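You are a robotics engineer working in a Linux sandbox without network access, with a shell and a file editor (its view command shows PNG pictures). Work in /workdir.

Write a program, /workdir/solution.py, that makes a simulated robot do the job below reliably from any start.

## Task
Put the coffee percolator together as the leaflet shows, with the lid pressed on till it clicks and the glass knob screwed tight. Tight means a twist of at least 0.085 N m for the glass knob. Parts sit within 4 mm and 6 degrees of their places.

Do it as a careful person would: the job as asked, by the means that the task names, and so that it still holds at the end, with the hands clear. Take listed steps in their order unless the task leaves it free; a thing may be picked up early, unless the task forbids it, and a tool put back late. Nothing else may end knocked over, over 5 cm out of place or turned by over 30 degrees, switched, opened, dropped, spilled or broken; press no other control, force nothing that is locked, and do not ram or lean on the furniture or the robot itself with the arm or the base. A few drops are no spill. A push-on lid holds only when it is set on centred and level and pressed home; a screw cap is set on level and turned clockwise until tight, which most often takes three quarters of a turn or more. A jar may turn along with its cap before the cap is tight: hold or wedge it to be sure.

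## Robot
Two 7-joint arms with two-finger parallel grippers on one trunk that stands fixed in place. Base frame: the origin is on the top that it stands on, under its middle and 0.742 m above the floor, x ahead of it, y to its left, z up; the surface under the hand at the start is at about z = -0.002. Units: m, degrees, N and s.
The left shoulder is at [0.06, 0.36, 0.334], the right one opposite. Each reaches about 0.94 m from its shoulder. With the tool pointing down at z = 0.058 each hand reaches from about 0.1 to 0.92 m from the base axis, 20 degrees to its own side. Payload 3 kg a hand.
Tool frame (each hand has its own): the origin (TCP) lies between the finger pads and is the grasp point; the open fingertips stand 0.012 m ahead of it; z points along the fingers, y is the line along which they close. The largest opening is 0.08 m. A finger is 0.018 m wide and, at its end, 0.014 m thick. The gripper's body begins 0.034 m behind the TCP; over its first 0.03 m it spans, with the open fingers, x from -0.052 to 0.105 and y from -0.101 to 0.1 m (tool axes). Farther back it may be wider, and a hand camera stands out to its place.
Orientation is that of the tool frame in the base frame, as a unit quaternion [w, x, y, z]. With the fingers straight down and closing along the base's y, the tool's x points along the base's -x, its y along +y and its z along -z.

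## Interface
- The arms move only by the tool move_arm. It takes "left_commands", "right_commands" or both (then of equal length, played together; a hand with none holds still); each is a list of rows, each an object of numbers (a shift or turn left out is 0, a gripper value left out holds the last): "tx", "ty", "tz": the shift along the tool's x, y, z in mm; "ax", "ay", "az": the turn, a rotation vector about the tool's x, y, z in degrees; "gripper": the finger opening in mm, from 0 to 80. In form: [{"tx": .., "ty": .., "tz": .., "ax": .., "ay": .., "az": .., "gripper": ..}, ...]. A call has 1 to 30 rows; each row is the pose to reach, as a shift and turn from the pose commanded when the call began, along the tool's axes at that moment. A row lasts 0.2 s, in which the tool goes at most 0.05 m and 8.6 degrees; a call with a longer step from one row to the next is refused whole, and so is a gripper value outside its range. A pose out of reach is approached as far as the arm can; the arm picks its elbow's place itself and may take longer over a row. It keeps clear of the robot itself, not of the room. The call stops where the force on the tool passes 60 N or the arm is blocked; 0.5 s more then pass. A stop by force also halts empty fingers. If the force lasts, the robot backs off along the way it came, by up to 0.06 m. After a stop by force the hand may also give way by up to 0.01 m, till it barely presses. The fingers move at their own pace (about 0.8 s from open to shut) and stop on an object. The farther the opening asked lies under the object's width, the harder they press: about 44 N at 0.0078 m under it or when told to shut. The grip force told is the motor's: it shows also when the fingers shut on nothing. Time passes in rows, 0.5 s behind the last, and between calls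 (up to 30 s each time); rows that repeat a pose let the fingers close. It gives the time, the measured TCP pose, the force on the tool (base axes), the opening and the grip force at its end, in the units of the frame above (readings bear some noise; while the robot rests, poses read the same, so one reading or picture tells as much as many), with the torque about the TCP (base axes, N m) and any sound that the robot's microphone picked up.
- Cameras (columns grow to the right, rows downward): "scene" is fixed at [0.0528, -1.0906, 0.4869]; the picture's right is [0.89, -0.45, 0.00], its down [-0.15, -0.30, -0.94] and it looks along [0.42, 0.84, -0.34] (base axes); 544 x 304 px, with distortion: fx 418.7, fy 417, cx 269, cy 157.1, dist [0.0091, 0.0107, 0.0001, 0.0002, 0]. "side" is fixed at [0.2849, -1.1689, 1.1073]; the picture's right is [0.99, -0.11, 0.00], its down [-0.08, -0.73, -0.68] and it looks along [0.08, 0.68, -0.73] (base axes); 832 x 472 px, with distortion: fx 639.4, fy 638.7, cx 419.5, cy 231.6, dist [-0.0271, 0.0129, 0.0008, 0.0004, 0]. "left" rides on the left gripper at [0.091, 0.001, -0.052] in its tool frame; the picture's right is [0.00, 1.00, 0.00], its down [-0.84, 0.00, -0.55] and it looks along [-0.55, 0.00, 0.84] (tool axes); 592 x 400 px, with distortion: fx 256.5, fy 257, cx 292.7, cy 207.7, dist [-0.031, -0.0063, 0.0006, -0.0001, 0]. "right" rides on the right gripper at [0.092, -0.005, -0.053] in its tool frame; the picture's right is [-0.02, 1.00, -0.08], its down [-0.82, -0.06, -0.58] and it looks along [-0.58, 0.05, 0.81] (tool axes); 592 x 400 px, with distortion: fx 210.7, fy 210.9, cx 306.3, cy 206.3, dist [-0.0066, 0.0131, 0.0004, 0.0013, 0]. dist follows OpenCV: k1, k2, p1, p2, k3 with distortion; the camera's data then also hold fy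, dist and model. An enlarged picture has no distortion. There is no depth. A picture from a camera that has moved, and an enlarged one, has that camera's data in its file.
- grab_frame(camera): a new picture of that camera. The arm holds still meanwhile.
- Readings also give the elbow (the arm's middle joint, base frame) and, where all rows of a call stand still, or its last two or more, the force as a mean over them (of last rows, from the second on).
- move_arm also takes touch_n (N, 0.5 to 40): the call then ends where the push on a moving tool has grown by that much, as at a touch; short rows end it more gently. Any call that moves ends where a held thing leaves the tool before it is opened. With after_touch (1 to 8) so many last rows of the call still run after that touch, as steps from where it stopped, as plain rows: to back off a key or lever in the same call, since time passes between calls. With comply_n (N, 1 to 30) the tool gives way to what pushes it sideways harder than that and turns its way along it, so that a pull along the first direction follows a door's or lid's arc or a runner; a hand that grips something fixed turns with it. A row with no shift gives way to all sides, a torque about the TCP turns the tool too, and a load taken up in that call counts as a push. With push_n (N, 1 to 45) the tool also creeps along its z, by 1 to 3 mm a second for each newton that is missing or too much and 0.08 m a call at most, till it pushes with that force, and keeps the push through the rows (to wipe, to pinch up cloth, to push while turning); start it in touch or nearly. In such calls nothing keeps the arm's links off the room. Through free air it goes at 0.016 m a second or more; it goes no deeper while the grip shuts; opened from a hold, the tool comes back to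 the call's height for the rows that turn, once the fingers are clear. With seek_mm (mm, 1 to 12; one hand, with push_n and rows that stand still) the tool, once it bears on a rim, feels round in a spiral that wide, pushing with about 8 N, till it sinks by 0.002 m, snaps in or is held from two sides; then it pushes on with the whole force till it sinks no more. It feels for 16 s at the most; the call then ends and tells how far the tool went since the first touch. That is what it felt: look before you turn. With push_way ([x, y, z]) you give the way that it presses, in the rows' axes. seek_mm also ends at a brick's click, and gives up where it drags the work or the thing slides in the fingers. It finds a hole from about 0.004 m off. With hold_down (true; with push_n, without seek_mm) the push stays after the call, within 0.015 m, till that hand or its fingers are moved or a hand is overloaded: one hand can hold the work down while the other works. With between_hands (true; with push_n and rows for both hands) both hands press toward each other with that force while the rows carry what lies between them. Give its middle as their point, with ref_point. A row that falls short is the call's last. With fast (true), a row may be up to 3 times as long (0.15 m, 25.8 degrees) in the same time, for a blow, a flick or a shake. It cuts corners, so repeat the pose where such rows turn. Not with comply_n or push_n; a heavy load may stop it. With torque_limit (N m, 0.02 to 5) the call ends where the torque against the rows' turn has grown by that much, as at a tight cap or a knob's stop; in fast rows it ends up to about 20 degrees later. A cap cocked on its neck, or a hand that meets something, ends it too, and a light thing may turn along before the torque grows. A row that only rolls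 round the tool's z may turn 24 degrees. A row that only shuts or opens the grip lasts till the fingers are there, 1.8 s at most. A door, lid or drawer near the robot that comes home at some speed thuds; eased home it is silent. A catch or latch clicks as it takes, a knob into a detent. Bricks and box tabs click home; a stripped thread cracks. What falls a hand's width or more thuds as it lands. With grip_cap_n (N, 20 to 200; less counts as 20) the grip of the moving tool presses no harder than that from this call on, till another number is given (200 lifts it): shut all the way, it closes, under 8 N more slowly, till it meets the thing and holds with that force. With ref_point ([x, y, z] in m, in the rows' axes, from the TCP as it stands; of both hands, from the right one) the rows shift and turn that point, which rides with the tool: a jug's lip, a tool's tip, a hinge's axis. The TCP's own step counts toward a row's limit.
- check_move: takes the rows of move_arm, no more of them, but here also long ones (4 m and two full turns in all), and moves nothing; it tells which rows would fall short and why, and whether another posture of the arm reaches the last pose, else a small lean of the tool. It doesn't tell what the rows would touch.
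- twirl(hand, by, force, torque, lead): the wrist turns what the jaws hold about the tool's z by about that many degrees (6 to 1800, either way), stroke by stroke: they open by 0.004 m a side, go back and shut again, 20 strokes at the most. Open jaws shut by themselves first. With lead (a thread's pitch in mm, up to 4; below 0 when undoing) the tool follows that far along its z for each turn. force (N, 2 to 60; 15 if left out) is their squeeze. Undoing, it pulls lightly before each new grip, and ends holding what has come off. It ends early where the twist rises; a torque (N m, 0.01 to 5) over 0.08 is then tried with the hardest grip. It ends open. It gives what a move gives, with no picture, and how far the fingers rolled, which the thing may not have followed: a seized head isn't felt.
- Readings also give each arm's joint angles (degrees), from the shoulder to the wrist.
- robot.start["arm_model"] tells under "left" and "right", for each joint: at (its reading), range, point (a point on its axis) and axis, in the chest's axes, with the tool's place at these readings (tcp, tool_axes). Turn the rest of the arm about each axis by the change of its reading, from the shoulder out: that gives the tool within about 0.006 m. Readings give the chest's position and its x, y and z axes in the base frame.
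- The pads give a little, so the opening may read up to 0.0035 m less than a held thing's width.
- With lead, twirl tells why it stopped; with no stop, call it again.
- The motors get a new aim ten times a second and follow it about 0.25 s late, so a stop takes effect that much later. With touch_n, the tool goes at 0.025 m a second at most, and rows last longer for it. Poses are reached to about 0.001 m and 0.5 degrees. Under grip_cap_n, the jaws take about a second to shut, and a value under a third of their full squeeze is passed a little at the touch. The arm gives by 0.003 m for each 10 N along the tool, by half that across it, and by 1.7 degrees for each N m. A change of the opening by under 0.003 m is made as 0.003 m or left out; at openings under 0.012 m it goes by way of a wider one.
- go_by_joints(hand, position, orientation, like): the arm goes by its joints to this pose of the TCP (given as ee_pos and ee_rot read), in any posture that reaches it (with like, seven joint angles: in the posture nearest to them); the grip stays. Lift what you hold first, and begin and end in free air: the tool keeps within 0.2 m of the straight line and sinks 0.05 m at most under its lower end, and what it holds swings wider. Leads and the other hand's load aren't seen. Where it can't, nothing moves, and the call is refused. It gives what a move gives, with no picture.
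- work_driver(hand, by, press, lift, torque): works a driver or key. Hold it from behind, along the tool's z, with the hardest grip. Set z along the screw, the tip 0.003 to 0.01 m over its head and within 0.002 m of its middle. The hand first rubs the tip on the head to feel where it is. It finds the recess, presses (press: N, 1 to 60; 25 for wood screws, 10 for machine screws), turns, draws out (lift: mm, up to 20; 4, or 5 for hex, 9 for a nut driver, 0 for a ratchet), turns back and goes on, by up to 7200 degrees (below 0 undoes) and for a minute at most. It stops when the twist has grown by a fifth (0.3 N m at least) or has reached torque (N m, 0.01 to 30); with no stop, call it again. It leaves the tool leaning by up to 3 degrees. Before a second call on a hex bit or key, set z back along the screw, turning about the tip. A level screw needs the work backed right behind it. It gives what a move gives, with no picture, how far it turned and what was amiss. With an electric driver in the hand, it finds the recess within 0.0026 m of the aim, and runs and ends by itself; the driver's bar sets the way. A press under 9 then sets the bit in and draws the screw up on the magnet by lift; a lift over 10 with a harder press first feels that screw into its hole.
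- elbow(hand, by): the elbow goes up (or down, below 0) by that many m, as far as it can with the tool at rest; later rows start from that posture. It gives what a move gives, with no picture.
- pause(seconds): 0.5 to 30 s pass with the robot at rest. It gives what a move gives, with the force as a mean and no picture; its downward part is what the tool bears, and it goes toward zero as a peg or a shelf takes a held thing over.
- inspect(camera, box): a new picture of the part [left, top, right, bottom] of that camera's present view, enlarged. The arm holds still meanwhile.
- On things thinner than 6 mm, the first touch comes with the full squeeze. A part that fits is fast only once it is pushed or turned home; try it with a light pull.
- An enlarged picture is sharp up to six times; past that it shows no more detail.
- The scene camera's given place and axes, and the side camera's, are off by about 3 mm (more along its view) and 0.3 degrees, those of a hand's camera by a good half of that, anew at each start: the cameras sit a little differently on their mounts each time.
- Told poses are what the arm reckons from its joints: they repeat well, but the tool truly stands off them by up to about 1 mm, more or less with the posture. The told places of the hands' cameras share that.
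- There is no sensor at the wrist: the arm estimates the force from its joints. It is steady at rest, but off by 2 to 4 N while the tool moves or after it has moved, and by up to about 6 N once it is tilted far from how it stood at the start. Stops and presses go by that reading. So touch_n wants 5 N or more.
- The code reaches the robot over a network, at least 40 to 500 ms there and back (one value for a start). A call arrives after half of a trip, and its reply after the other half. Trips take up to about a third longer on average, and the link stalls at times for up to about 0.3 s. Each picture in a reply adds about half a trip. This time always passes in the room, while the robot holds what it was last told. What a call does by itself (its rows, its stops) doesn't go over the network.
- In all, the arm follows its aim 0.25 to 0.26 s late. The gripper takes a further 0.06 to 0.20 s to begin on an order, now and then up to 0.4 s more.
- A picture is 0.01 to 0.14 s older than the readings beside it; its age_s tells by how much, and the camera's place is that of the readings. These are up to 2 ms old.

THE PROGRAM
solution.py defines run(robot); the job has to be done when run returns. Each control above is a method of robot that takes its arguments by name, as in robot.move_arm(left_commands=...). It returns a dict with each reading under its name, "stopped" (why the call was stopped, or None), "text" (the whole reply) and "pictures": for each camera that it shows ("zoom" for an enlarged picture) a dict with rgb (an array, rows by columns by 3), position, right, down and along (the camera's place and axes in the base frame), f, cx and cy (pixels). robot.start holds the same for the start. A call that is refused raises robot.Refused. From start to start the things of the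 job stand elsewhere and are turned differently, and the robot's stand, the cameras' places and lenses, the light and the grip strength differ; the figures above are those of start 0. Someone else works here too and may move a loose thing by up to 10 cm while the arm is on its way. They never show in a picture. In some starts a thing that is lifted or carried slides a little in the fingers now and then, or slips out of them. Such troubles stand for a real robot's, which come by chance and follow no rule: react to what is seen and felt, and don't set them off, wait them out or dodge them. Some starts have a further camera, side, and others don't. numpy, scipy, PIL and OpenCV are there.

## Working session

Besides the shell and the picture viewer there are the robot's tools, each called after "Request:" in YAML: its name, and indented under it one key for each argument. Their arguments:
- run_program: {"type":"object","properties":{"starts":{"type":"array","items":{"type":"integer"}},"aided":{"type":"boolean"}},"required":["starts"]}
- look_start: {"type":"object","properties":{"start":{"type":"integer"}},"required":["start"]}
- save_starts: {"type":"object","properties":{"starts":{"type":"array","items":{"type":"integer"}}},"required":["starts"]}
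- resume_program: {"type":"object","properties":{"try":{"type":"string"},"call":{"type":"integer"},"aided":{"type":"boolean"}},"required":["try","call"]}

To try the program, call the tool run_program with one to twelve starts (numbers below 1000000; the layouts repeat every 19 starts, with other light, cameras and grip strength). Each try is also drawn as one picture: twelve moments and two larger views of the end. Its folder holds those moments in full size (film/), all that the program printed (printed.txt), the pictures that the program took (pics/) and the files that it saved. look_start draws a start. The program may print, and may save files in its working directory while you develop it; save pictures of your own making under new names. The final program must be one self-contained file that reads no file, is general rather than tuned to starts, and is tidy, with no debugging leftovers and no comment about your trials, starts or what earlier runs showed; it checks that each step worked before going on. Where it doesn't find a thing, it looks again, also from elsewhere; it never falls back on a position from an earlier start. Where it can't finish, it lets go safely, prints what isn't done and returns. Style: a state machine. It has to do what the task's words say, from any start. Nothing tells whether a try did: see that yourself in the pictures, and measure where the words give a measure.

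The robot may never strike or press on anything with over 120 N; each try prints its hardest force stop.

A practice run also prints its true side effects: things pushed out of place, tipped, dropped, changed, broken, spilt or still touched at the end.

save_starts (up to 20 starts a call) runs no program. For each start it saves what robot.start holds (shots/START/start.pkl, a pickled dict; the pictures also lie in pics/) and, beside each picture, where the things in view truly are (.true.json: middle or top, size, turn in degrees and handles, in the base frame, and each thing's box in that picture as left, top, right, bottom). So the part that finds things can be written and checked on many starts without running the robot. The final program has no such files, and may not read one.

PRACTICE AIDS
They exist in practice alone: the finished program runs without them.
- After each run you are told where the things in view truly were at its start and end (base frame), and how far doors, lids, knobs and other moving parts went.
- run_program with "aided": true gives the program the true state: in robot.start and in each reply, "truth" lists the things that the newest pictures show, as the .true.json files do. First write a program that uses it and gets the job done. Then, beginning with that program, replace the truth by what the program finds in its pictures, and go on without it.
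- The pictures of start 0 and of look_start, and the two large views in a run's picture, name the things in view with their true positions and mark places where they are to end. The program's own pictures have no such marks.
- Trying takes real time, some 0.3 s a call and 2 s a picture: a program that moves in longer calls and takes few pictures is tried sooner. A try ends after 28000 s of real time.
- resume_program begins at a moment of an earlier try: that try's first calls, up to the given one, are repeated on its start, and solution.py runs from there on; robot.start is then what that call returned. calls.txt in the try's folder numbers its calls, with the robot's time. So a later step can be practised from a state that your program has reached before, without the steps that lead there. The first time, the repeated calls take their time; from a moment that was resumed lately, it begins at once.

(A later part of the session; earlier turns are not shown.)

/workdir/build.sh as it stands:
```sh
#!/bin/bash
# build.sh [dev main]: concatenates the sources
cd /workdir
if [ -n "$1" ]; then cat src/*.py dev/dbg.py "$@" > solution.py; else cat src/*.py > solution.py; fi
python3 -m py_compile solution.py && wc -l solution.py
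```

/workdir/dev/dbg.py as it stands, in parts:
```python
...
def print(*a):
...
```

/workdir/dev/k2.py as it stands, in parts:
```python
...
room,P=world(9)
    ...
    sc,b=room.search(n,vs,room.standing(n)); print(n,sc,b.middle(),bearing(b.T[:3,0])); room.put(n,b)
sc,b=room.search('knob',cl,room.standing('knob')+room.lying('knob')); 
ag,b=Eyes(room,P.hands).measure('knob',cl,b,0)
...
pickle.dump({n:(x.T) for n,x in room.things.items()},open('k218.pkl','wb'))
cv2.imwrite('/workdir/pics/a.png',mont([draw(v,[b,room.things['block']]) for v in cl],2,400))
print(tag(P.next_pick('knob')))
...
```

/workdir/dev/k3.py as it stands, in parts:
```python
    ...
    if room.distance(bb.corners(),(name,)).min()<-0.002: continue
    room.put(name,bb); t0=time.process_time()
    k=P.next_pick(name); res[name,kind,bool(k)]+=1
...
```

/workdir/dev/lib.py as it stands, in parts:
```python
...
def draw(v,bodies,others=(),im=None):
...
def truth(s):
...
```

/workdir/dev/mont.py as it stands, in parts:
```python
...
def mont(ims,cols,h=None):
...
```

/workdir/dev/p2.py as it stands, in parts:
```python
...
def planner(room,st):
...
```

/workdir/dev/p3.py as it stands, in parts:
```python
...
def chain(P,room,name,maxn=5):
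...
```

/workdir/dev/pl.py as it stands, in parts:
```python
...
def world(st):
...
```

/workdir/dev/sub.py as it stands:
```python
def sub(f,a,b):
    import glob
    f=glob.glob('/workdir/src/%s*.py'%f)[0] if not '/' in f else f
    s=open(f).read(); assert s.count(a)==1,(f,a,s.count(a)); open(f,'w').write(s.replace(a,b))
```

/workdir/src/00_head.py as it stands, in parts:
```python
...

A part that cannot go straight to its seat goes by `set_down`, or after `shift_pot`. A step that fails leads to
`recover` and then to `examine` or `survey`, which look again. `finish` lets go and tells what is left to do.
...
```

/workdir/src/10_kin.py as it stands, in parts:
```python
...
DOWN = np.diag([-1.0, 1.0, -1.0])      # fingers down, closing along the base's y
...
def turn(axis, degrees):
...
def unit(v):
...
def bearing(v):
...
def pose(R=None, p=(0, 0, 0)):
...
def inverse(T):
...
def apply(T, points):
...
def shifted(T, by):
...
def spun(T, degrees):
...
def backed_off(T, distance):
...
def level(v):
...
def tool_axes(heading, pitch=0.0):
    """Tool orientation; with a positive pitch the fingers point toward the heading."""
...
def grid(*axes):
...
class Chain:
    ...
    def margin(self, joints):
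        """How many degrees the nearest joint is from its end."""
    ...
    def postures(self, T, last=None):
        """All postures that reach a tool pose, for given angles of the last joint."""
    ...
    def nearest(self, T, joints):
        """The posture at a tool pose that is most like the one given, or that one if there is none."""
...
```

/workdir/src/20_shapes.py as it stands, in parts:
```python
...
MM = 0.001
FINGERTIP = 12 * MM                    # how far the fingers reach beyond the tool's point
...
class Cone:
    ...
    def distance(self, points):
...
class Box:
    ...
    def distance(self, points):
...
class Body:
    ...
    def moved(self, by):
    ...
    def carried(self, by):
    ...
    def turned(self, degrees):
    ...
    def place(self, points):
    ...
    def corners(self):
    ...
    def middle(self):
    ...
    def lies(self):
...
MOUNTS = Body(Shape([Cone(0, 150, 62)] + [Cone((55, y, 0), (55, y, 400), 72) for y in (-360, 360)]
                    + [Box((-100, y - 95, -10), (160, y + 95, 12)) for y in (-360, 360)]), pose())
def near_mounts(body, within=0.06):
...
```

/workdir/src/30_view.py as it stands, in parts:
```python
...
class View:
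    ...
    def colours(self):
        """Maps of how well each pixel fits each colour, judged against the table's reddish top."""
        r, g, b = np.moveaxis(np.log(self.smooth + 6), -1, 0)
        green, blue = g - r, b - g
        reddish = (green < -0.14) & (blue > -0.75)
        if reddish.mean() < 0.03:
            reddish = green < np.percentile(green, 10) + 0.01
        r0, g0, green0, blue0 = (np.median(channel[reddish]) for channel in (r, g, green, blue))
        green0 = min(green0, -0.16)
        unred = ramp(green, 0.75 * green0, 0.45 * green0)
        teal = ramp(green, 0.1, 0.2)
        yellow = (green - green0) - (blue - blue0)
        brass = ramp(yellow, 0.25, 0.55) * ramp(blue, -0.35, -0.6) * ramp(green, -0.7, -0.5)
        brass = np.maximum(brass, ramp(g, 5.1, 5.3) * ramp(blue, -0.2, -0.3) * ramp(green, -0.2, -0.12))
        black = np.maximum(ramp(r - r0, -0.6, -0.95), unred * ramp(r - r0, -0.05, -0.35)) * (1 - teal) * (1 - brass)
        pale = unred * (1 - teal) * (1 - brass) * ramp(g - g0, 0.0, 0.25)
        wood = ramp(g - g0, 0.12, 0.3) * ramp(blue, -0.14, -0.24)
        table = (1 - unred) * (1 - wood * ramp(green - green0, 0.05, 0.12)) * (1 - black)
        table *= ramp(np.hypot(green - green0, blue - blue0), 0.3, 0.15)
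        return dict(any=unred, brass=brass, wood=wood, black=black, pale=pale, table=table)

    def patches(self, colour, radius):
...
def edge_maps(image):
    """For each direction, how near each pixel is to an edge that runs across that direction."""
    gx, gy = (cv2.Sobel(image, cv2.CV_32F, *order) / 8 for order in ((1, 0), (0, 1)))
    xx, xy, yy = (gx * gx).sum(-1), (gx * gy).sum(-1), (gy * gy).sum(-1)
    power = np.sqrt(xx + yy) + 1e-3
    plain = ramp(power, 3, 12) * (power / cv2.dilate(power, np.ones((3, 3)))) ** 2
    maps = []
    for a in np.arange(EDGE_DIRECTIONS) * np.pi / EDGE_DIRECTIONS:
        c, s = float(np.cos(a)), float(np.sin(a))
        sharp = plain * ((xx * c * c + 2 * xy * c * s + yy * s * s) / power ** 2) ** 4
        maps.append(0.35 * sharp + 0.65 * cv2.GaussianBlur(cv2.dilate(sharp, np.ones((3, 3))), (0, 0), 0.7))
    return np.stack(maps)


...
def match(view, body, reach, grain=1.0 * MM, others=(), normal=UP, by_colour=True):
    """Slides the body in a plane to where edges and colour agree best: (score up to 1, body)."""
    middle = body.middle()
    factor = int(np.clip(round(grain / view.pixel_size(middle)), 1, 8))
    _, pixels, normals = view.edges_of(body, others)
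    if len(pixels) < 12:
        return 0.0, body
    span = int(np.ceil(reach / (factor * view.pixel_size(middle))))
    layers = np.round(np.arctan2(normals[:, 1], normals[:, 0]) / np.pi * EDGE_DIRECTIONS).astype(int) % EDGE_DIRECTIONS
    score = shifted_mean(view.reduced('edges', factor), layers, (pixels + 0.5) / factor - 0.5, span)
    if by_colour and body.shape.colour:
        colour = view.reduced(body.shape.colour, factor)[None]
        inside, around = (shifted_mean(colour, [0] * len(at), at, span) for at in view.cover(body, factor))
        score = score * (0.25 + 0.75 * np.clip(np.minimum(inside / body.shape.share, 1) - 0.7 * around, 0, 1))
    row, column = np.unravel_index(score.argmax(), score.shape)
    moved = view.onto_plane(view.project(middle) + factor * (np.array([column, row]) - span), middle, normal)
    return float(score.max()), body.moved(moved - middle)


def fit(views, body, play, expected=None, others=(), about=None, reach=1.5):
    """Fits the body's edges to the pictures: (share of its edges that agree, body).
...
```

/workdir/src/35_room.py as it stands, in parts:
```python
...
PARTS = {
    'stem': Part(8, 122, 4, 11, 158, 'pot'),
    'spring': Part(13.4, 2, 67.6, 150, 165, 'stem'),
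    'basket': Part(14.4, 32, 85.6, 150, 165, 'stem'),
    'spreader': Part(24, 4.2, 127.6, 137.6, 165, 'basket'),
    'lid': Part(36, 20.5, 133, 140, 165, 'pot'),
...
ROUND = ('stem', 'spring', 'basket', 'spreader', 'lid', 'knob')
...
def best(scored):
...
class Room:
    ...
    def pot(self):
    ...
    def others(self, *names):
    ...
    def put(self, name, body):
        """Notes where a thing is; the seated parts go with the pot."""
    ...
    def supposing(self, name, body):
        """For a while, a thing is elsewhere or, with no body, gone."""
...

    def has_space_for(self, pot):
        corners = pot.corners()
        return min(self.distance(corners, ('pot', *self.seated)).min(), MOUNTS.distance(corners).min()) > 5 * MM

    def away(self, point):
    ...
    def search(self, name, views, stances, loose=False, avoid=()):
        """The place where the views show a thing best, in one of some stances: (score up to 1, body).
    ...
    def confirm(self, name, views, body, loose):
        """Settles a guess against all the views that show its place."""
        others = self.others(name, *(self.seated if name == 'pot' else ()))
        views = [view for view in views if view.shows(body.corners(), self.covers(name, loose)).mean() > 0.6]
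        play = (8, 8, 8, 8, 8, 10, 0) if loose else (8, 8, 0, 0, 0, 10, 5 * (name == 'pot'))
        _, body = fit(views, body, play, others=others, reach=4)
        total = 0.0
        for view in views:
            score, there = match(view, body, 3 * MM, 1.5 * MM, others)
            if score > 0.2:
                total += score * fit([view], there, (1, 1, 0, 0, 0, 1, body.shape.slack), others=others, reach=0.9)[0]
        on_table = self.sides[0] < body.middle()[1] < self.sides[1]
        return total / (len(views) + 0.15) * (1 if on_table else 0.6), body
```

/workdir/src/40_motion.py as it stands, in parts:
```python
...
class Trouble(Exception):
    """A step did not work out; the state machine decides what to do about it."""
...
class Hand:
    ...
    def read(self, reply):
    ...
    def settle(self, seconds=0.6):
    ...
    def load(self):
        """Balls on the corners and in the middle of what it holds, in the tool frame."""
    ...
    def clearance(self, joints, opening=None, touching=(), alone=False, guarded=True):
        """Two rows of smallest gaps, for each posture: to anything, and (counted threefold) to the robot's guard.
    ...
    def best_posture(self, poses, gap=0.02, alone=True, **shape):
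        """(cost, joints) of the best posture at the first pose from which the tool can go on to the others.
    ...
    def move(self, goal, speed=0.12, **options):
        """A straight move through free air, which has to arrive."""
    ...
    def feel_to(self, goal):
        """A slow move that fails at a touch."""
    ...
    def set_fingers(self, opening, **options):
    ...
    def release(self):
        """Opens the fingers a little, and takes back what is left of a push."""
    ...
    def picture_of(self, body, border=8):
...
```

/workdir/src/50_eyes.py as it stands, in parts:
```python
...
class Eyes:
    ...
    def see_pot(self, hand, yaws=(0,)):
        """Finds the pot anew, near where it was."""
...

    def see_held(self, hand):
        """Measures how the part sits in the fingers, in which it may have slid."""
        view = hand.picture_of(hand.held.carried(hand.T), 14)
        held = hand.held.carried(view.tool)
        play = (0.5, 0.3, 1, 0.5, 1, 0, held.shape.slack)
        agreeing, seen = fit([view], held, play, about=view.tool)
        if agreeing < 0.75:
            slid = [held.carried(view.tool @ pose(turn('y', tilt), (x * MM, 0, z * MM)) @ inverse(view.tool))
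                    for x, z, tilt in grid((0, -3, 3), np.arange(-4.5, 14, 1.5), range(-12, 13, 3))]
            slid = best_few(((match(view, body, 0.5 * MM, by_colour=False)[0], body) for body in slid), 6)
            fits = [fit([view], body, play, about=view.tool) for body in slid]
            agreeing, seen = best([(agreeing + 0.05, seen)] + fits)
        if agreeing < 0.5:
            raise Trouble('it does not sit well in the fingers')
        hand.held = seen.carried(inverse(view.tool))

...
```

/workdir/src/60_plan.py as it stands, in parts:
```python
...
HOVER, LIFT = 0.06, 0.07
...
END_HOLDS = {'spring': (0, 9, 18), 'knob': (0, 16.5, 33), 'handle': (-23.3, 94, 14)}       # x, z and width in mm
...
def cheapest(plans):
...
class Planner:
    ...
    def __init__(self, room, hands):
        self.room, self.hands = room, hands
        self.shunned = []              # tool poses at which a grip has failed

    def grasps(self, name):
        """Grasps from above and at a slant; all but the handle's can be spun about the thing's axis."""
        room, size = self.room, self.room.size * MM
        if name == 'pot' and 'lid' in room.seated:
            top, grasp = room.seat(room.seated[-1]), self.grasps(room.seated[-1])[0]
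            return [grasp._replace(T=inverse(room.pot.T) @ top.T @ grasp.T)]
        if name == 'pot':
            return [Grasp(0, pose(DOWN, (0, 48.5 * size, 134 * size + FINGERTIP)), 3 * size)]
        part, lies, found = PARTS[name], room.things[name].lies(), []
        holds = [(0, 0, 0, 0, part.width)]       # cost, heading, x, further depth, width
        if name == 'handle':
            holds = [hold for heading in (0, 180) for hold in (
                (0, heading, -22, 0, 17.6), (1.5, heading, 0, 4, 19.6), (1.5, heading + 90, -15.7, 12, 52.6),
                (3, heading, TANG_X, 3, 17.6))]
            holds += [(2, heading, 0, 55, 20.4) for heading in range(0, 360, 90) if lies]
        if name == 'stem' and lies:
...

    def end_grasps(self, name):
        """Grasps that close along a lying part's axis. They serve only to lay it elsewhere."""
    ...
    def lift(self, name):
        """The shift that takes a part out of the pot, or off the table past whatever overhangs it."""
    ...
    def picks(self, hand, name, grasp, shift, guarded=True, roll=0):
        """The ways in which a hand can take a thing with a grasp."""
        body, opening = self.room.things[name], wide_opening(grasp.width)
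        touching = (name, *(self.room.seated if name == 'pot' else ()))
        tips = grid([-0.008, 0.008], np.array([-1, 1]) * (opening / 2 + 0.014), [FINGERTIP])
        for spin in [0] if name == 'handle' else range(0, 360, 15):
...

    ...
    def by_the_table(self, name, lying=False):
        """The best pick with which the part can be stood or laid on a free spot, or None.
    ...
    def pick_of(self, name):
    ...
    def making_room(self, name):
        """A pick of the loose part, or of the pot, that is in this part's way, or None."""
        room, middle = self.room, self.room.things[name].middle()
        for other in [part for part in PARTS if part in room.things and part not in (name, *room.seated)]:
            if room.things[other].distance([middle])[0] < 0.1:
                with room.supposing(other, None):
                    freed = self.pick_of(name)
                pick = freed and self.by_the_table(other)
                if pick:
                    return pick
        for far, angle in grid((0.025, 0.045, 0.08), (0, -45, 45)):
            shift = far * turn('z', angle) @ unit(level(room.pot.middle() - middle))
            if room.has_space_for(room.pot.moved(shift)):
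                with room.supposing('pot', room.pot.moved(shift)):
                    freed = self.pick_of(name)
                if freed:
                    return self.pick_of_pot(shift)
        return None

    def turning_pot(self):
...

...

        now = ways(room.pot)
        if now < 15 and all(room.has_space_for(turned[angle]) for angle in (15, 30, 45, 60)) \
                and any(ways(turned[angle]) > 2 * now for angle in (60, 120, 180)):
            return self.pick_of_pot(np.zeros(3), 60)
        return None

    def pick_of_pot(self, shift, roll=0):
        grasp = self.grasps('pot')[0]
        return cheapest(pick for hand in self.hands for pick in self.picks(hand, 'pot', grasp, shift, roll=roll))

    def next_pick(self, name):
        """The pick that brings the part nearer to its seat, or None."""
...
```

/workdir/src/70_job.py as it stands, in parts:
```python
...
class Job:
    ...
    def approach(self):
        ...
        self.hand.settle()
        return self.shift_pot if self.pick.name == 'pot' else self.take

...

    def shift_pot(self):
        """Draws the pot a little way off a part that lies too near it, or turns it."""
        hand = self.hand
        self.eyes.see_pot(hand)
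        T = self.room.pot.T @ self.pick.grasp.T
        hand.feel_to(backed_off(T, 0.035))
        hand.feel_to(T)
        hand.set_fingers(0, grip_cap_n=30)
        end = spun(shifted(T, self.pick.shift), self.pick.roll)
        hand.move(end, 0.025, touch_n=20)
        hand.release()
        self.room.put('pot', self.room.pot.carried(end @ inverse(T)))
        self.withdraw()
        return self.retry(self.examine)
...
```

```bash
cd /workdir/dev && cat > e.py <<'E'
from sub import sub
sub('60', """END_HOLDS = {'spring': (0, 9, 18), 'knob': (0, 16.5, 33), 'handle': (-23.3, 94, 14)}       # x, z and width in mm""",
 """ODD_HOLDS = {'spring': (0, 9, 17), 'knob': (0, 16.5, 35), 'handle': (-23.3, 94, 14)}       # x, z and width in mm""")
sub('60', '''    def end_grasps(self, name):
        """Grasps that close along a lying part's axis. They serve only to lay it elsewhere."""
        if name not in END_HOLDS or not self.room.things[name].lies():
            return []
        x, z, width = np.array(END_HOLDS[name]) * self.room.size * MM
        return [Grasp(8, pose(turn('ZX', (heading, roll)) @ DOWN, (x, 0, z)), width)
                for heading in ((0, 180) if name == 'handle' else (50, 70, 90, 110, 130)) for roll in (-90, 90)]
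''','''    def odd_grasps(self, name):
        """Grasps that close along a lying part's axis, or askew to it. They serve only to lay it elsewhere."""
        body = self.room.things[name]
        if name not in ODD_HOLDS or not body.lies():
            return []
        x, z, width = np.array(ODD_HOLDS[name]) * self.room.size * MM
        ways = [(8, turn('ZX', way) @ DOWN) for way in grid((0, 180), (-90, 90))]
        if name in ROUND:
            ways = [(8 + 3 * abs(np.cos(np.radians(heading))) + abs(pitch) / 24,
                     body.T[:3, :3].T @ tool_axes(bearing(body.T[:3, 2]) + heading, pitch))
                    for heading, pitch in grid(np.arange(0, 360, 22.5), (0, -30, 30))]
        return [Grasp(cost, pose(axes, (x, 0, z)), width, [0]) for cost, axes in ways]
''')
sub('60', "self.end_grasps(name) * lying", "self.odd_grasps(name) * lying")
sub('60', """# A grasp is the tool's pose in the thing's frame, with the width between the fingers.
Grasp = namedtuple('Grasp', 'cost T width')""", """# A grasp is the tool's pose in the thing's frame, with the width between the fingers and its spins about the thing.
Grasp = namedtuple('Grasp', 'cost T width spins', defaults=[range(0, 360, 15)])""")
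sub('60', "for spin in [0] if name == 'handle' else range(0, 360, 15):", "for spin in [0] if name == 'handle' else grasp.spins:")
E
python3 e.py; sed -i 's/width, \[0\]) for cost, axes/width, (0, -20, 20)) for cost, axes/' ../src/60_plan.py; python3 k2.py | tail -2
sed -e 's/^    room.put(name,bb); t0/    if "%d %s %s %d"%(st,name,kind,way[0]) not in BAD: continue\n    room.put(name,bb); t0/' -e '1a BAD=[" ".join(l.split()[:4]) for f in "ab" for l in open("/tmp/k3%s.txt"%f) if "NONE" in l]' k3.py > k4.py
(timeout 500 python3 k4.py 1 24 > /tmp/k4a.txt &  timeout 500 python3 k4.py 2 22 > /tmp/k4b.txt; wait); cat /tmp/k4?.txt
```

```text
NONE
kno r16.8 p101
16 spring mounts 90 [ 170. -422.    2.] spr r13.8 p90 t3
9 spring block 90 [ 234. -357.   -2.] NONE t19
13 knob handle 94 [ 125. -276.   15.] han l4.6 p30 x-15 t14
5 spring block 90 [ 432. -521.   -3.] spr r11.0 p90 t1
4 spring mounts 90 [ 155. -256.   -2.] spr l14.9 p120 t6
1 knob mounts 157 [ 58. -55.   8.] NONE t113
9 spring block 90 [ 273. -434.   -2.] spr r15.5 p60 t4
4 spring mounts 90 [ 170. -318.   -2.] spr l16.6 p90 t3
8 knob mounts 157 [ 66. -47.   8.] NONE t137
[(('knob', 'handle', True), 1), (('knob', 'mounts', False), 2), (('spring', 'block', False), 1), (('spring', 'block', True), 2), (('spring', 'mounts', True), 3)]
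17 knob mounts 157 [ 74. -29.  12.] NONE t103
11 spring handle 90 [ 371. -216.    0.] han l3.3 p30 x-22 t7
11 spring handle 90 [ 346. -197.    0.] han l3.3 p30 x-22 t12
11 knob block 157 [ 246. -513.   12.] NONE t103
[(('knob', 'block', False), 1), (('knob', 'mounts', False), 1), (('spring', 'handle', True), 2)]
```

```bash
cd /workdir/dev && cat > k5.py <<'E'
from pl import *
room,P=world(9); room.table=-0.0085; room.size=0.945; room.seated=list(PARTS)[:5]
room.things={n:room.body(n,T) for n,T in pickle.load(open('k218.pkl','rb')).items()}
room.things['leaflet'].size=1
if __name__=='__main__':
  b=room.things['knob']; print(room.things['block'].distance([b.middle()]), near_mounts(b), P.lift('knob'))
  for h in P.hands:
    out=[]
    for hd,p,r,dx,bk in grid(range(0,360,15),(0,-30,30,-50,50,-70,70),(0,-22,22),(0,-6,6),(0,8)):
        T=pose(tool_axes(hd,p)@turn('x',r),b.middle())@pose(p=(dx*MM,0,-bk*MM))
        f=apply(T,[(0,w*(0.025+y),z) for w in (-1,1) for y,z in ((0.007,0.003),(0.016,-0.02))])
        if (room.distance(f,('knob',))-[0.01,0.013]*2).min()<0.002: continue
        c,j=h.best_posture([backed_off(T,HOVER),T],0.002,opening=0.05,touching=('knob',))
        if c<np.inf: out.append((round(c,1),hd,p,r,dx,bk,(h.clearance(h.chain.nearest(T,j),0.05,('knob',),True).ravel()*1000).round()))
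    print(h.side,len(out)); [print(*o) for o in sorted(out,key=lambda o:-o[-1].min())[:12]]
E
time python3 k5.py
```

```text
[0.0169] True [0.   0.   0.07]
left 0
right 0
real	0m5.001s
user	0m5.036s
sys	0m0.083s
```

```bash
cd /workdir/dev && sed -n 92,135p ../src/10_kin.py; cat > k6.py <<'E'
from k5 import *
b=room.things['knob']
for h in P.hands:
    out=[]
    for hd,h2,p,side in grid(range(0,360,15),(0,90,180,270),(0,-22,22,-45,45),(0,-7,7)):
        R=turn('z',hd); shift=0.07*R[:,0]
        tr=b.corners()+np.linspace(0*shift,shift,8)[:,None]
        gap=np.minimum(room.distance(tr,('knob',)),MOUNTS.distance(tr.reshape(-1,3)).reshape(8,-1)).min(1)
        if gap.min()<min(gap[0],0.005)-0.003: continue
        T=pose(tool_axes(hd+h2,p),level(b.middle())+R@(-0.035,side*MM,room.table+FINGERTIP+0.004))
        c,j=h.best_posture([backed_off(T,HOVER),T,shifted(T,shift)],0.002,opening=0,touching=('knob',))
        if c<np.inf: out.append((round(c,1),hd,h2,p,side,(gap[-1]*1000).round(),(h.clearance(h.chain.nearest(T,j),0.0,('knob',),True).ravel()*1000).round()))
    print(h.side,len(out)); [print(*o) for o in sorted(out,key=lambda o:o[0])[:12]]
E
time python3 k6.py
```

```text
def grid(*axes):
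    return np.stack(np.meshgrid(*axes, indexing='ij'), -1).reshape(-1, len(axes)).astype(float)


# ---------------------------------------------------------------- arm kinematics
# The left arm is the mirror image of the right one, so one chain serves both.

SHOULDER = np.array([0.06, -0.36, 0.334])
UPPER_ARM, FOREARM, ELBOW_OFFSET, WRIST_OFFSET, TOOL_LENGTH = 0.316, 0.384, 0.0825, 0.088, 0.207
CHAIN = [(0, 0, 0), (0, 0, -90), (0, UPPER_ARM, 90), (ELBOW_OFFSET, 0, 90),
         (-ELBOW_OFFSET, FOREARM, -90), (0, 0, 90), (WRIST_OFFSET, 0, 90)]
JOINT_SIGN = np.array([1, 1, 1, -1, 1, -1, 1])
JOINT_ZERO = np.array([0, 0, 0, 0, 0, 180, 180])
MIRROR = np.diag([1.0, -1.0, 1.0, 1.0])

# Balls (frame, x, y, z, radius) that cover the links; frame 7 is the tool.
LINK_BALLS = np.array(
    [(1, 0, 0, 0.07, 0.06), (1, 0, 0, -0.07, 0.06),
     (1, 0, -0.12, 0, 0.06), (1, 0, -0.17, 0, 0.06), (2, 0, 0, -0.09, 0.06),
     (3, 0, 0, 0.055, 0.058), (3, 0, 0, -0.055, 0.058), (3, 0, 0, 0, 0.058),
     (3, -0.08, 0.06, 0, 0.058), (3, -0.08, 0.11, 0, 0.06), (4, 0, 0, -0.22, 0.06),
     (4, 0, 0.04, -0.17, 0.05), (4, 0, 0.075, -0.12, 0.035), (4, 0, 0.085, -0.07, 0.035),
     (4, 0, 0.07, 0, 0.06), (5, 0, 0, 0, 0.052), (5, 0.045, 0, 0, 0.05),
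     (5, 0.085, -0.01, 0, 0.05), (5, 0.085, 0.04, 0, 0.052), (6, 0, 0, 0.07, 0.047)]
    + [(7, 0, y, -0.118, 0.026) for y in (-0.07, -0.04, 0.04, 0.07)]
    + [(7, 0, y, -0.088, 0.028) for y in np.linspace(-0.078, 0.078, 6)]
    + [(7, 0, y, -0.053, 0.021) for y in np.linspace(-0.085, 0.085, 9)]
    + [(7, 0.088, 0, -0.056, 0.024), (7, 0.055, 0, -0.08, 0.018), (7, -0.036, 0, -0.058, 0.023)])
UPPER_BALLS, WRIST_BALLS = slice(0, 5), slice(13, None)


def balls_along(a, b, radius, count):
    return np.column_stack([np.linspace(a, b, count), np.full(count, radius)])


PEDESTAL_BALLS = np.vstack([balls_along((0.06, -0.36, 0.05), (0.06, -0.36, 0.33), 0.062, 9),
                            balls_along((0.05, -0.36, 0.02), (-0.03, -0.36, 0.02), 0.085, 3)])
TRUNK_BALLS = np.vstack([balls_along((0, 0, 0.015), (0, 0, 0.035), 0.06, 2),
                         balls_along((-0.01, 0, 0.12), (-0.16, 0, 0.83), 0.03, 20),
                         balls_along((-0.18, 0, 0.9), (-0.12, 0, 0.92), 0.1, 2)]
                        + [balls_along((0.056, y, 0.095), (-0.085, y, 0.095), 0.021, 6) for y in (-0.015, 0.015)])


def link_step(i, theta):
left 0
right 0
real	0m8.064s
user	0m7.921s
sys	0m0.129s
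```

```bash
cd /workdir/dev && cat > k7.py <<'E'
from k5 import *
b=room.things['knob']; h=P.hands[1]
for n,x in room.things.items(): print(n,x.middle())
for hd in range(0,120,15):
    R=turn('z',hd); shift=0.07*R[:,0]
    tr=b.corners()+np.linspace(0*shift,shift,8)[:,None]
    gap=np.minimum(room.distance(tr,('knob',)),MOUNTS.distance(tr.reshape(-1,3)).reshape(8,-1)).min(1)
    print(hd,(gap*1000).round())
    res=[]
    for h2,p in grid((0,90,180,270),(0,-22,22,-45,45)):
        T=pose(tool_axes(hd+h2,p),level(b.middle())+R@(-0.035,0,room.table+FINGERTIP+0.004))
        J=h.chain.postures(T); J=J[h.chain.margin(J)>3]
        if len(J):
            c=h.clearance(J,0.0,('knob',),True); i=c.min(0).argmax(); res.append((h2,p,len(J),*(c[:,i]*1000).round()))
    print('   ',np.array(res).astype(int).tolist())
E
python3 k7.py
```

```text
pot [ 0.369  -0.066   0.0577]
handle [ 0.2153 -0.0861  0.0392]
leaflet [ 0.6699 -0.3318  0.0927]
block [ 0.2397 -0.3972  0.0076]
stem [ 0.369  -0.066  -0.0033]
spring [ 0.369  -0.066   0.0639]
basket [ 0.369  -0.066   0.0932]
spreader [ 0.369  -0.066   0.1133]
lid [ 0.369  -0.066   0.1205]
knob [ 0.2196 -0.3503  0.0104]
0 [-1. -3. -5. -7. -7. -3.  4. 13.]
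    [[0, 0, 3, -46, -251], [0, -22, 30, -21, -176], [0, -45, 48, -13, -63], [90, 0, 3, -41, -238], [90, -22, 44, -38, -227], [90, 22, 44, -43, -244], [90, -45, 16, -33, -213], [90, 45, 33, -44, -246], [180, 0, 6, 1, -111], [180, 22, 45, 1, -33], [180, 45, 34, -31, 1], [270, 0, 6, -41, -238], [270, -22, 46, -43, -244], [270, 22, 44, -38, -227], [270, -45, 30, -44, -246], [270, 45, 24, -33, -213]]
15 [-1. -0.  0.  1.  1.  5. 12. 20.]
    [[0, 0, 4, -39, -230], [0, -22, 30, -17, -164], [0, -45, 50, -11, -58], [0, 45, 18, -72, -329], [90, 0, 4, -35, -220], [90, -22, 36, -46, -252], [90, 22, 40, -26, -191], [90, -45, 36, -53, -274], [90, 45, 19, -31, -164], [180, 0, 7, 3, -104], [180, 22, 46, -4, -30], [180, -45, 18, -72, -329], [180, 45, 32, -31, 0], [270, 0, 6, -35, -220], [270, -22, 39, -26, -191], [270, 22, 36, -46, -252], [270, -45, 19, -17, -164], [270, 45, 42, -53, -274]]
30 [-1.  2.  5.  9. 12. 16. 22. 30.]
    [[0, 0, 9, -16, -163], [0, -22, 35, -9, -114], [0, -45, 51, -15, -36], [0, 45, 36, -63, -302], [90, 0, 9, -14, -156], [90, -22, 10, -41, -237], [90, 22, 50, -8, -109], [90, -45, 50, -55, -279], [90, 45, 17, -31, -69], [180, 0, 9, -2, -78], [180, 22, 47, -9, -15], [180, -45, 29, -63, -302], [180, 45, 31, -31, 5], [270, 0, 9, -14, -156], [270, -22, 46, -8, -109], [270, 22, 10, -41, -237], [270, -45, 23, -24, -69], [270, 45, 54, -55, -279]]
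45 [-1.  5. 10. 16. 21. 27. 33. 41.]
    [[0, 0, 12, -9, -119], [0, -22, 46, -11, -70], [0, 22, 2, -34, -215], [0, -45, 36, -15, -28], [0, 45, 45, -51, -268], [90, 0, 14, -5, -71], [90, 22, 48, -11, -18], [90, -45, 38, -60, -295], [90, 45, 42, -31, 22], [180, 0, 12, -9, -119], [180, -22, 2, -34, -215], [180, 22, 52, -11, -70], [180, -45, 42, -51, -268], [180, 45, 22, -31, -28], [270, 0, 14, -5, -127], [270, -22, 38, -11, -83], [270, -45, 52, -24, -14], [270, 45, 42, -60, -295]]
60 [-1.  7. 14. 22. 29. 37. 44. 52.]
    [[0, 0, 17, -15, -159], [0, -22, 57, -11, -122], [0, 22, 32, -31, -207], [0, -45, 21, -15, -90], [0, 45, 46, -40, -235], [90, 0, 19, -10, -50], [90, 22, 39, -11, 21], [90, -45, 21, -55, -279], [90, 45, 37, -31, 50], [180, 0, 20, -15, -159], [180, -22, 40, -31, -207], [180, 22, 59, -11, -122], [180, -45, 42, -40, -235], [180, 45, 17, -31, -90], [270, 0, 13, -18, -169], [270, -22, 29, -11, -101], [270, -45, 47, -24, -2], [270, 45, 27, -55, -279]]
75 [-1.  8. 17. 26. 35. 44. 53. 60.]
    [[0, 0, 19, -19, -167], [0, -22, 59, -18, -153], [0, 22, 48, -21, -178], [0, -45, 22, -18, -139], [0, 45, 30, -31, -184], [90, 0, 27, -16, -34], [90, 22, 33, -15, 43], [90, 45, 36, -31, 82], [180, 0, 26, -19, -167], [180, -22, 56, -21, -178], [180, 22, 59, -18, -153], [180, -45, 29, -23, -184], [180, 45, 28, -31, -139], [270, 0, 15, -22, -179], [270, -22, 22, -15, -94], [270, -45, 50, -18, 19], [270, 45, 7, -89, -380]]
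90 [-1.  9. 19. 29. 38. 42. 42. 42.]
    [[0, 0, 22, -23, -140], [0, -22, 62, -23, -155], [0, 22, 44, -23, -124], [0, -45, 32, -24, -165], [0, 45, 30, -31, -107], [90, 0, 32, -21, -8], [90, 22, 32, -20, 69], [90, -45, 7, -81, -356], [90, 45, 33, -31, 108], [180, 0, 34, -23, -140], [180, -22, 54, -23, -124], [180, 22, 64, -23, -155], [180, -45, 30, -24, -107], [180, 45, 34, -31, -165], [270, 0, 26, -21, -153], [270, -22, 19, -20, -65], [270, -45, 51, -20, 47], [270, 45, 7, -81, -356]]
105 [-1.  9. 19. 29. 32. 29. 27. 24.]
    [[0, 0, 25, -23, -89], [0, -22, 48, -23, -126], [0, 22, 44, -23, -53], [0, -45, 56, -24, -159], [0, 45, 52, -31, -22], [90, 0, 36, -23, 26], [90, 22, 38, -23, 97], [90, -45, 18, -41, -238], [90, 45, 31, -31, 130], [180, 0, 40, -23, -89], [180, -22, 44, -23, -53], [180, 22, 56, -23, -126], [180, -45, 52, -24, -22], [180, 45, 56, -31, -159], [270, 0, 33, -23, -101], [270, -22, 28, -23, -20], [270, -45, 51, -24, 79], [270, 45, 18, -41, -238]]
```

```bash
cd /workdir/dev && python3 - <<'E'
from lib import *
for s in range(19):
    T=truth(s)
    if 'block' in T: print(s,T['block']['size'],T['block'].get('tilt'),round(T['pot']['size'][2]/0.14,3),end=' | ')
E
cat > e.py <<'E'
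from sub import sub
sub('60', '''        part, lies, found = PARTS[name], room.things[name].lies(), []
''','''        if name == 'block':
            return [Grasp(abs(pitch) / 24 + abs(x) / 16, pose(turn('z', heading)) @ pose(tool_axes(0, pitch), (x * size, 0, 32 * size)),
                          (70 if heading else 60) * size, (0, 180))
                    for heading, x, pitch in grid((0, 90), (0, -16, 16), (0, -30, 30))]
        part, lies, found = PARTS[name], room.things[name].lies(), []
''')
sub('60', '''        for far, angle in grid((0.025, 0.045, 0.08), (0, -45, 45)):
            shift = far * turn('z', angle) @ unit(level(room.pot.middle() - middle))
            if room.has_space_for(room.pot.moved(shift)):
                with room.supposing('pot', room.pot.moved(shift)):
                    freed = self.pick_of(name)
                if freed:
                    return self.pick_of_pot(shift)
        return None
''','''        for other in [thing for thing in near if thing in self.leeway]:
            body = room.things[other]
            for far, angle in grid(self.leeway[other], (0, -45, 45)):
                shift = far * turn('z', angle) @ unit(level(body.middle() - middle))
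                pick = room.has_space_for(other, body.moved(shift)) and self.sliding(other, shift)
                with room.supposing(other, body.moved(shift)):
                    if pick and self.pick_of(name):
                        return pick
        return None
''')
sub('60', '''        """A pick of the loose part, or of the pot, that is in this part's way, or None."""
        room, middle = self.room, self.room.things[name].middle()
        for other in [part for part in PARTS if part in room.things and part not in (name, *room.seated)]:
            if room.things[other].distance([middle])[0] < 0.1:
                with room.supposing(other, None):
                    freed = self.pick_of(name)
                pick = freed and self.by_the_table(other)
                if pick:
                    return pick
''','''        """A pick of the loose part, the pot or the block that is in this part's way, or None."""
        room, middle = self.room, self.room.things[name].middle()
        near = [other for other, body in room.things.items()
                if other not in (name, *room.seated) and body.distance([middle])[0] < (0.15 if other == 'pot' else 0.1)]
        for other in [thing for thing in near if thing in PARTS]:
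            with room.supposing(other, None):
                freed = self.pick_of(name)
            pick = freed and self.by_the_table(other)
            if pick:
                return pick
''')
sub('60', "room.has_space_for(turned[angle])", "room.has_space_for('pot', turned[angle])")
sub('60', "return self.pick_of_pot(np.zeros(3), 60)", "return self.sliding('pot', np.zeros(3), 60)")
sub('60', '''    def pick_of_pot(self, shift, roll=0):
        grasp = self.grasps('pot')[0]
        return cheapest(pick for hand in self.hands for pick in self.picks(hand, 'pot', grasp, shift, roll=roll))
''','''    def sliding(self, name, shift, roll=0):
        """The best pick that slides the pot or the block over the table, or None."""
        return cheapest(pick for grasp in self.grasps(name) for hand in self.hands
                        for pick in self.picks(hand, name, grasp, shift, roll=roll))
''')
sub('60', '''        self.shunned = []              # tool poses at which a grip has failed
''','''        self.shunned = []              # tool poses at which a grip has failed
        self.leeway = {'pot': (0.025, 0.045, 0.08), 'block': (0.025, 0.04)}       # how far these may be slid aside
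''')
sub('35', '''    def has_space_for(self, pot):
        corners = pot.corners()
        return min(self.distance(corners, ('pot', *self.seated)).min(), MOUNTS.distance(corners).min()) > 5 * MM
''','''    def along_with(self, name):
        """A thing and all that moves with it."""
        return (name, *(self.seated if name == 'pot' else ()))

    def has_space_for(self, name, body):
        corners = body.corners()
        return min(self.distance(corners, self.along_with(name)).min(), MOUNTS.distance(corners).min()) > 5 * MM
''')
sub('35', "others = self.others(name, *(self.seated if name == 'pot' else ()))", "others = self.others(*self.along_with(name))")
sub('60', "        touching = (name, *(self.room.seated if name == 'pot' else ()))\n", "        touching = self.room.along_with(name)\n")
E
python3 e.py; cat > k8.py <<'E'
from k5 import *
t0=time.process_time()
k=P.next_pick('knob'); print(tag(k),k and (k.shift,k.grasp),time.process_time()-t0)
if k:
    room.put('block',room.things['block'].moved(k.shift)); k=P.next_pick('knob'); print(tag(k),k.grasp.cost,(room.things['knob'].T@k.grasp.T))
E
python3 k8.py
```

```text
0 [0.065, 0.056, 0.032] 0 0.929 | 3 [0.07, 0.06, 0.034] 0 1.0 | 5 [0.068, 0.059, 0.033] 180 0.979 | 6 [0.068, 0.058, 0.033] 0 0.964 | 7 [0.068, 0.058, 0.033] 0 0.971 | 8 [0.067, 0.058, 0.033] 90 0.964 | 9 [0.065, 0.056, 0.031] 0 0.929 | 11 [0.068, 0.059, 0.033] 0 0.979 | 13 [0.068, 0.058, 0.033] 90 0.971 | 16 [0.067, 0.058, 0.033] 0 0.964 | 17 [0.067, 0.057, 0.032] 0 0.95 | blo r6.3 p30 (array([ 0.0098, -0.023 ,  0.    ]), Grasp(cost=np.float64(2.25), T=array([[ 0.866 , -0.    ,  0.5   , -0.0151],
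       [-0.    , -1.    , -0.    ,  0.    ],
       [ 0.5   ,  0.    , -0.866 ,  0.0302],
       [ 0.    ,  0.    ,  0.    ,  1.    ]]), width=0.0567, spins=(0, 180))) 18.522923061
kno r18.5 p124 10.77163859753386 [[ 0.1276 -0.9549 -0.2682  0.219 ]
 [-0.9827 -0.1583  0.0962 -0.3517]
 [-0.1343  0.2513 -0.9586  0.0151]
 [ 0.      0.      0.      1.    ]]
```

```bash
cd /workdir/dev && cat > e.py <<'E'
from sub import sub
sub('60', '''            return [Grasp(abs(pitch) / 24 + abs(x) / 16, pose(turn('z', heading)) @ pose(tool_axes(0, pitch), (x * size, 0, 32 * size)),
                          (70 if heading else 60) * size, (0, 180))
                    for heading, x, pitch in grid((0, 90), (0, -16, 16), (0, -30, 30))]
''','''            return [Grasp(abs(pitch) / 24 + abs(x) / 16, pose(tool_axes(0, pitch), (x * size, 0, 32 * size)),
                          width * size, (spin, spin + 180))
                    for spin, width in ((0, 60), (90, 70)) for x, pitch in grid((0, -16, 16), (0, -30, 30))]
''')
sub('70', '''    def shift_pot(self):
        """Draws the pot a little way off a part that lies too near it, or turns it."""
        hand = self.hand
        self.eyes.see_pot(hand)
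        T = self.room.pot.T @ self.pick.grasp.T
        hand.feel_to(backed_off(T, 0.035))
        hand.feel_to(T)
        hand.set_fingers(0, grip_cap_n=30)
        end = spun(shifted(T, self.pick.shift), self.pick.roll)
        hand.move(end, 0.025, touch_n=20)
        hand.release()
        self.room.put('pot', self.room.pot.carried(end @ inverse(T)))
''','''    def slide(self):
        """Draws the pot or the block a little way off a part that lies too near it, or turns the pot.

        The block is slid only once, so that it stays near its place.
        """
        hand, room, name = self.hand, self.room, self.pick.name
        (self.eyes.see_pot if name == 'pot' else self.eyes.see_block)(hand)
        T = room.things[name].T @ self.pick.grasp.T
        hand.feel_to(backed_off(T, 0.035))
        hand.feel_to(T)
        if name == 'block':
            del self.planner.leeway[name]
        hand.set_fingers(0, grip_cap_n=30)
        end = spun(shifted(T, self.pick.shift), self.pick.roll)
        hand.move(end, 0.025, touch_n=20)
        hand.release()
        room.put(name, room.things[name].carried(end @ inverse(T)))
''')
sub('70', "return self.shift_pot if self.pick.name == 'pot' else self.take", "return self.take if self.pick.name in PARTS else self.slide")
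sub('00', "or after `shift_pot`", "or after `slide`")
sub('50', '''    def see_held(self, hand):
''','''    def see_block(self, hand):
        block, others = self.room.things['block'], self.room.others('block')
        view = hand.picture_of(block, 14)
        _, block = best(match(view, block.turned(yaw), 0.012, others=others) for yaw in range(-12, 13, 3))
        agreeing, block = fit([view], block, (2, 2, 1, 0, 0, 3, 2), others=others)
        if agreeing < 0.5:
            raise Trouble('the block is not where it was')
        self.room.put('block', block)

    def see_held(self, hand):
''')
sub('30', "        return dict(any=unred, brass=brass, wood=wood, black=black, pale=pale, table=table)\n",
"""        maps = dict(any=unred, brass=brass, wood=wood, black=black, pale=pale, table=table)
        return {name: shares.astype(np.float16) for name, shares in maps.items()}
""")
sub('30', "    return np.stack(maps)\n", "    return np.round(255 * np.stack(maps)).astype(np.uint8)\n")
sub('30', '''"""For each direction, how near each pixel is to an edge that runs across that direction."""''', '''"""For each direction, how near each pixel is to an edge that runs across that direction, from 0 to 255."""''')
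sub('30', "(pixels + 0.5) / factor - 0.5, span)\n", "(pixels + 0.5) / factor - 0.5, span) / 255\n")
E
python3 e.py; python3 mem.py 49_103; cat > k9.py <<'E'
exec(open('k2.py').read().split('sc,b=room.search(\'knob\'')[0].replace('0.945','0.929'))
ims=[]
for v in cl+vs:
    block=room.things['block']
    _, block = best(match(v, block.turned(yaw), 0.012) for yaw in range(-12, 13, 3))
    ag,block=fit([v],block,(2,2,1,0,0,3,2)); print(ag,block.middle(),block.size); ims.append(draw(v,[block]))
cv2.imwrite('/workdir/pics/a.png',mont(ims[:2],2,400))
E
python3 k9.py
```

```text
base 80
17 [613, 613, 620, 620, 611, 616, 616, 612, 404, 618, 609, 610, 610, 614, 608, 610, 611]
map 213 {'any': dtype('float16'), 'brass': dtype('float16'), 'wood': dtype('float16'), 'black': dtype('float16'), 'pale': dtype('float16'), 'table': dtype('float16')}
pot 0.734 [ 245.5 -124.8   58.7] 257 8
lid 0.793 [ 352.4 -341.8   -4.9] 270 9
basket 0.562 [266.1 101.4  12.9] 270 11
spreader 0.775 [466.6  -6.   -7. ] 284 13
stem 0.663 [511.8  81.8  -6.8] 284 14
knob 0.578 [ 212.2 -445.7    5.8] 284 17
block 0.054 [ 320.9 -523.     8.1] 284 19
handle 0.633 [ 357.6 -212.    40.2] 284 30
spring 0.545 [ 219.4 -283.4    0.4] 302 31
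block 0.5663836782911265 [ 0.2389 -0.3966  0.0073] 101.36094287123116
handle 0.5226139604757611 [ 0.2152 -0.0861  0.0384] -162.607205433933
1.0 [ 0.2383 -0.3961  0.007 ] 0.9142096707309815
0.91 [ 0.2387 -0.398   0.0069] 0.9146475508812509
0.9487179487179487 [ 0.238  -0.3964  0.0069] 0.9132380877078412
0.8969072164948454 [ 0.2393 -0.3973  0.0069] 0.9145756089345536
```

View /workdir/pics/a.png

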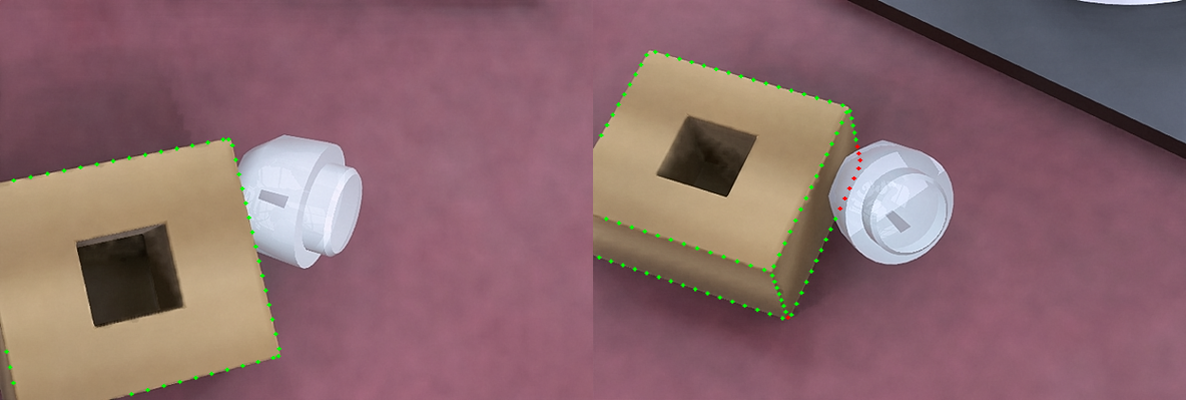

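Request:
save_starts:
  starts: [218]

```text
shots/218: start.pkl, pics/000_scene.true.json, pics/000_right.true.json, pics/000_left.true.json, pics/000_side.true.json
```

```bash
cd /workdir && cat > fresh.sh <<'E'
#!/bin/bash
# fresh.sh START NSEATED: a dev program that resumes a plain try with so many parts seated
python3 - $1 $2 > /tmp/fresh.py <<'P'
import sys,pickle,zlib,base64,numpy as np
s=pickle.load(open('/workdir/shots/%s/start.pkl'%sys.argv[1],'rb'))
st={k:v for k,v in s.items() if k not in('pictures','truth','text')}
st['pictures']={c:dict(s['pictures'][c],rgb=np.zeros(s['pictures'][c]['rgb'].shape[:2]+(0,))) for c in('left','right')}
print("START='%s'; N=%s"%(base64.b64encode(zlib.compress(pickle.dumps(st))).decode(),sys.argv[2]))
print('''
_run=run
def run(robot):
    import zlib,base64
    robot.start=_pk.loads(zlib.decompress(base64.b64decode(START))); _run(robot)
def experiment(job,robot):
    for h in job.hands: h.settle(); h.aim=h.T
    job.room.seated=list(PARTS)[:N]; job.run()
''')
P
./build.sh dev/m_job.py /tmp/fresh.py
E
chmod +x fresh.sh; ./fresh.sh 218 5
```

```text
2361 solution.py
```

Request:
resume_program:
  try: "050_start218"
  call: 279
  aided: true

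```text
start 218: the program ran to its end; ended at 3441 s after 7208 calls; force stops 0; side effects: none; picture: runs/052_start218/film.png
truly, at the start (base frame, m): percolator pot middle [0.373, -0.079, 0.057], turned 111.0 degrees; pump stem middle [0.523, -0.036, 0.06], turned -157.0 degrees; brass spring middle [0.239, 0.121, 0.001], turned 104.0 degrees; coffee basket middle [0.13, 0.21, 0.016], turned -122.0 degrees; spreader plate middle [0.313, 0.055, -0.001], turned -79.0 degrees; pot handle middle [0.231, -0.079, 0.039], turned -163.0 degrees; pot lid middle [0.404, -0.281, 0.008], turned 96.0 degrees; glass knob middle [0.092, -0.21, 0.008], turned -4.0 degrees; leaflet middle [0.607, -0.322, 0.124], turned -100.0 degrees
truly, at the end (base frame, m): percolator pot middle [0.373, -0.08, 0.057], turned 111.0 degrees; pump stem middle [0.369, -0.066, 0.064], turned -163.0 degrees; brass spring middle [0.368, -0.066, 0.063], turned 62.0 degrees; coffee basket middle [0.369, -0.066, 0.096], turned -135.0 degrees; spreader plate middle [0.37, -0.067, 0.118], turned -108.0 degrees; pot handle middle [0.231, -0.079, 0.039], turned -163.0 degrees; pot lid middle [0.368, -0.066, 0.131], turned 108.0 degrees; glass knob middle [0.221, -0.35, 0.009], turned -87.0 degrees
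knob: there is no way to take it
knob: there is no way to take it
knob: there is no way to take it
knob: there is no way to take it
knob: there is no way to take it
knob: there is no way to take it
knob: there is no way to take it
knob: there is no way to take it
knob: there is no way to take it
knob: there is no way to take it
knob: there is no way to take it
knob: there is no way to take it
knob: there is no way to take it
knob: there is no way to take it
knob: there is no way to take it
knob: there is no way to take it
Not done: knob, handle not put on.
```

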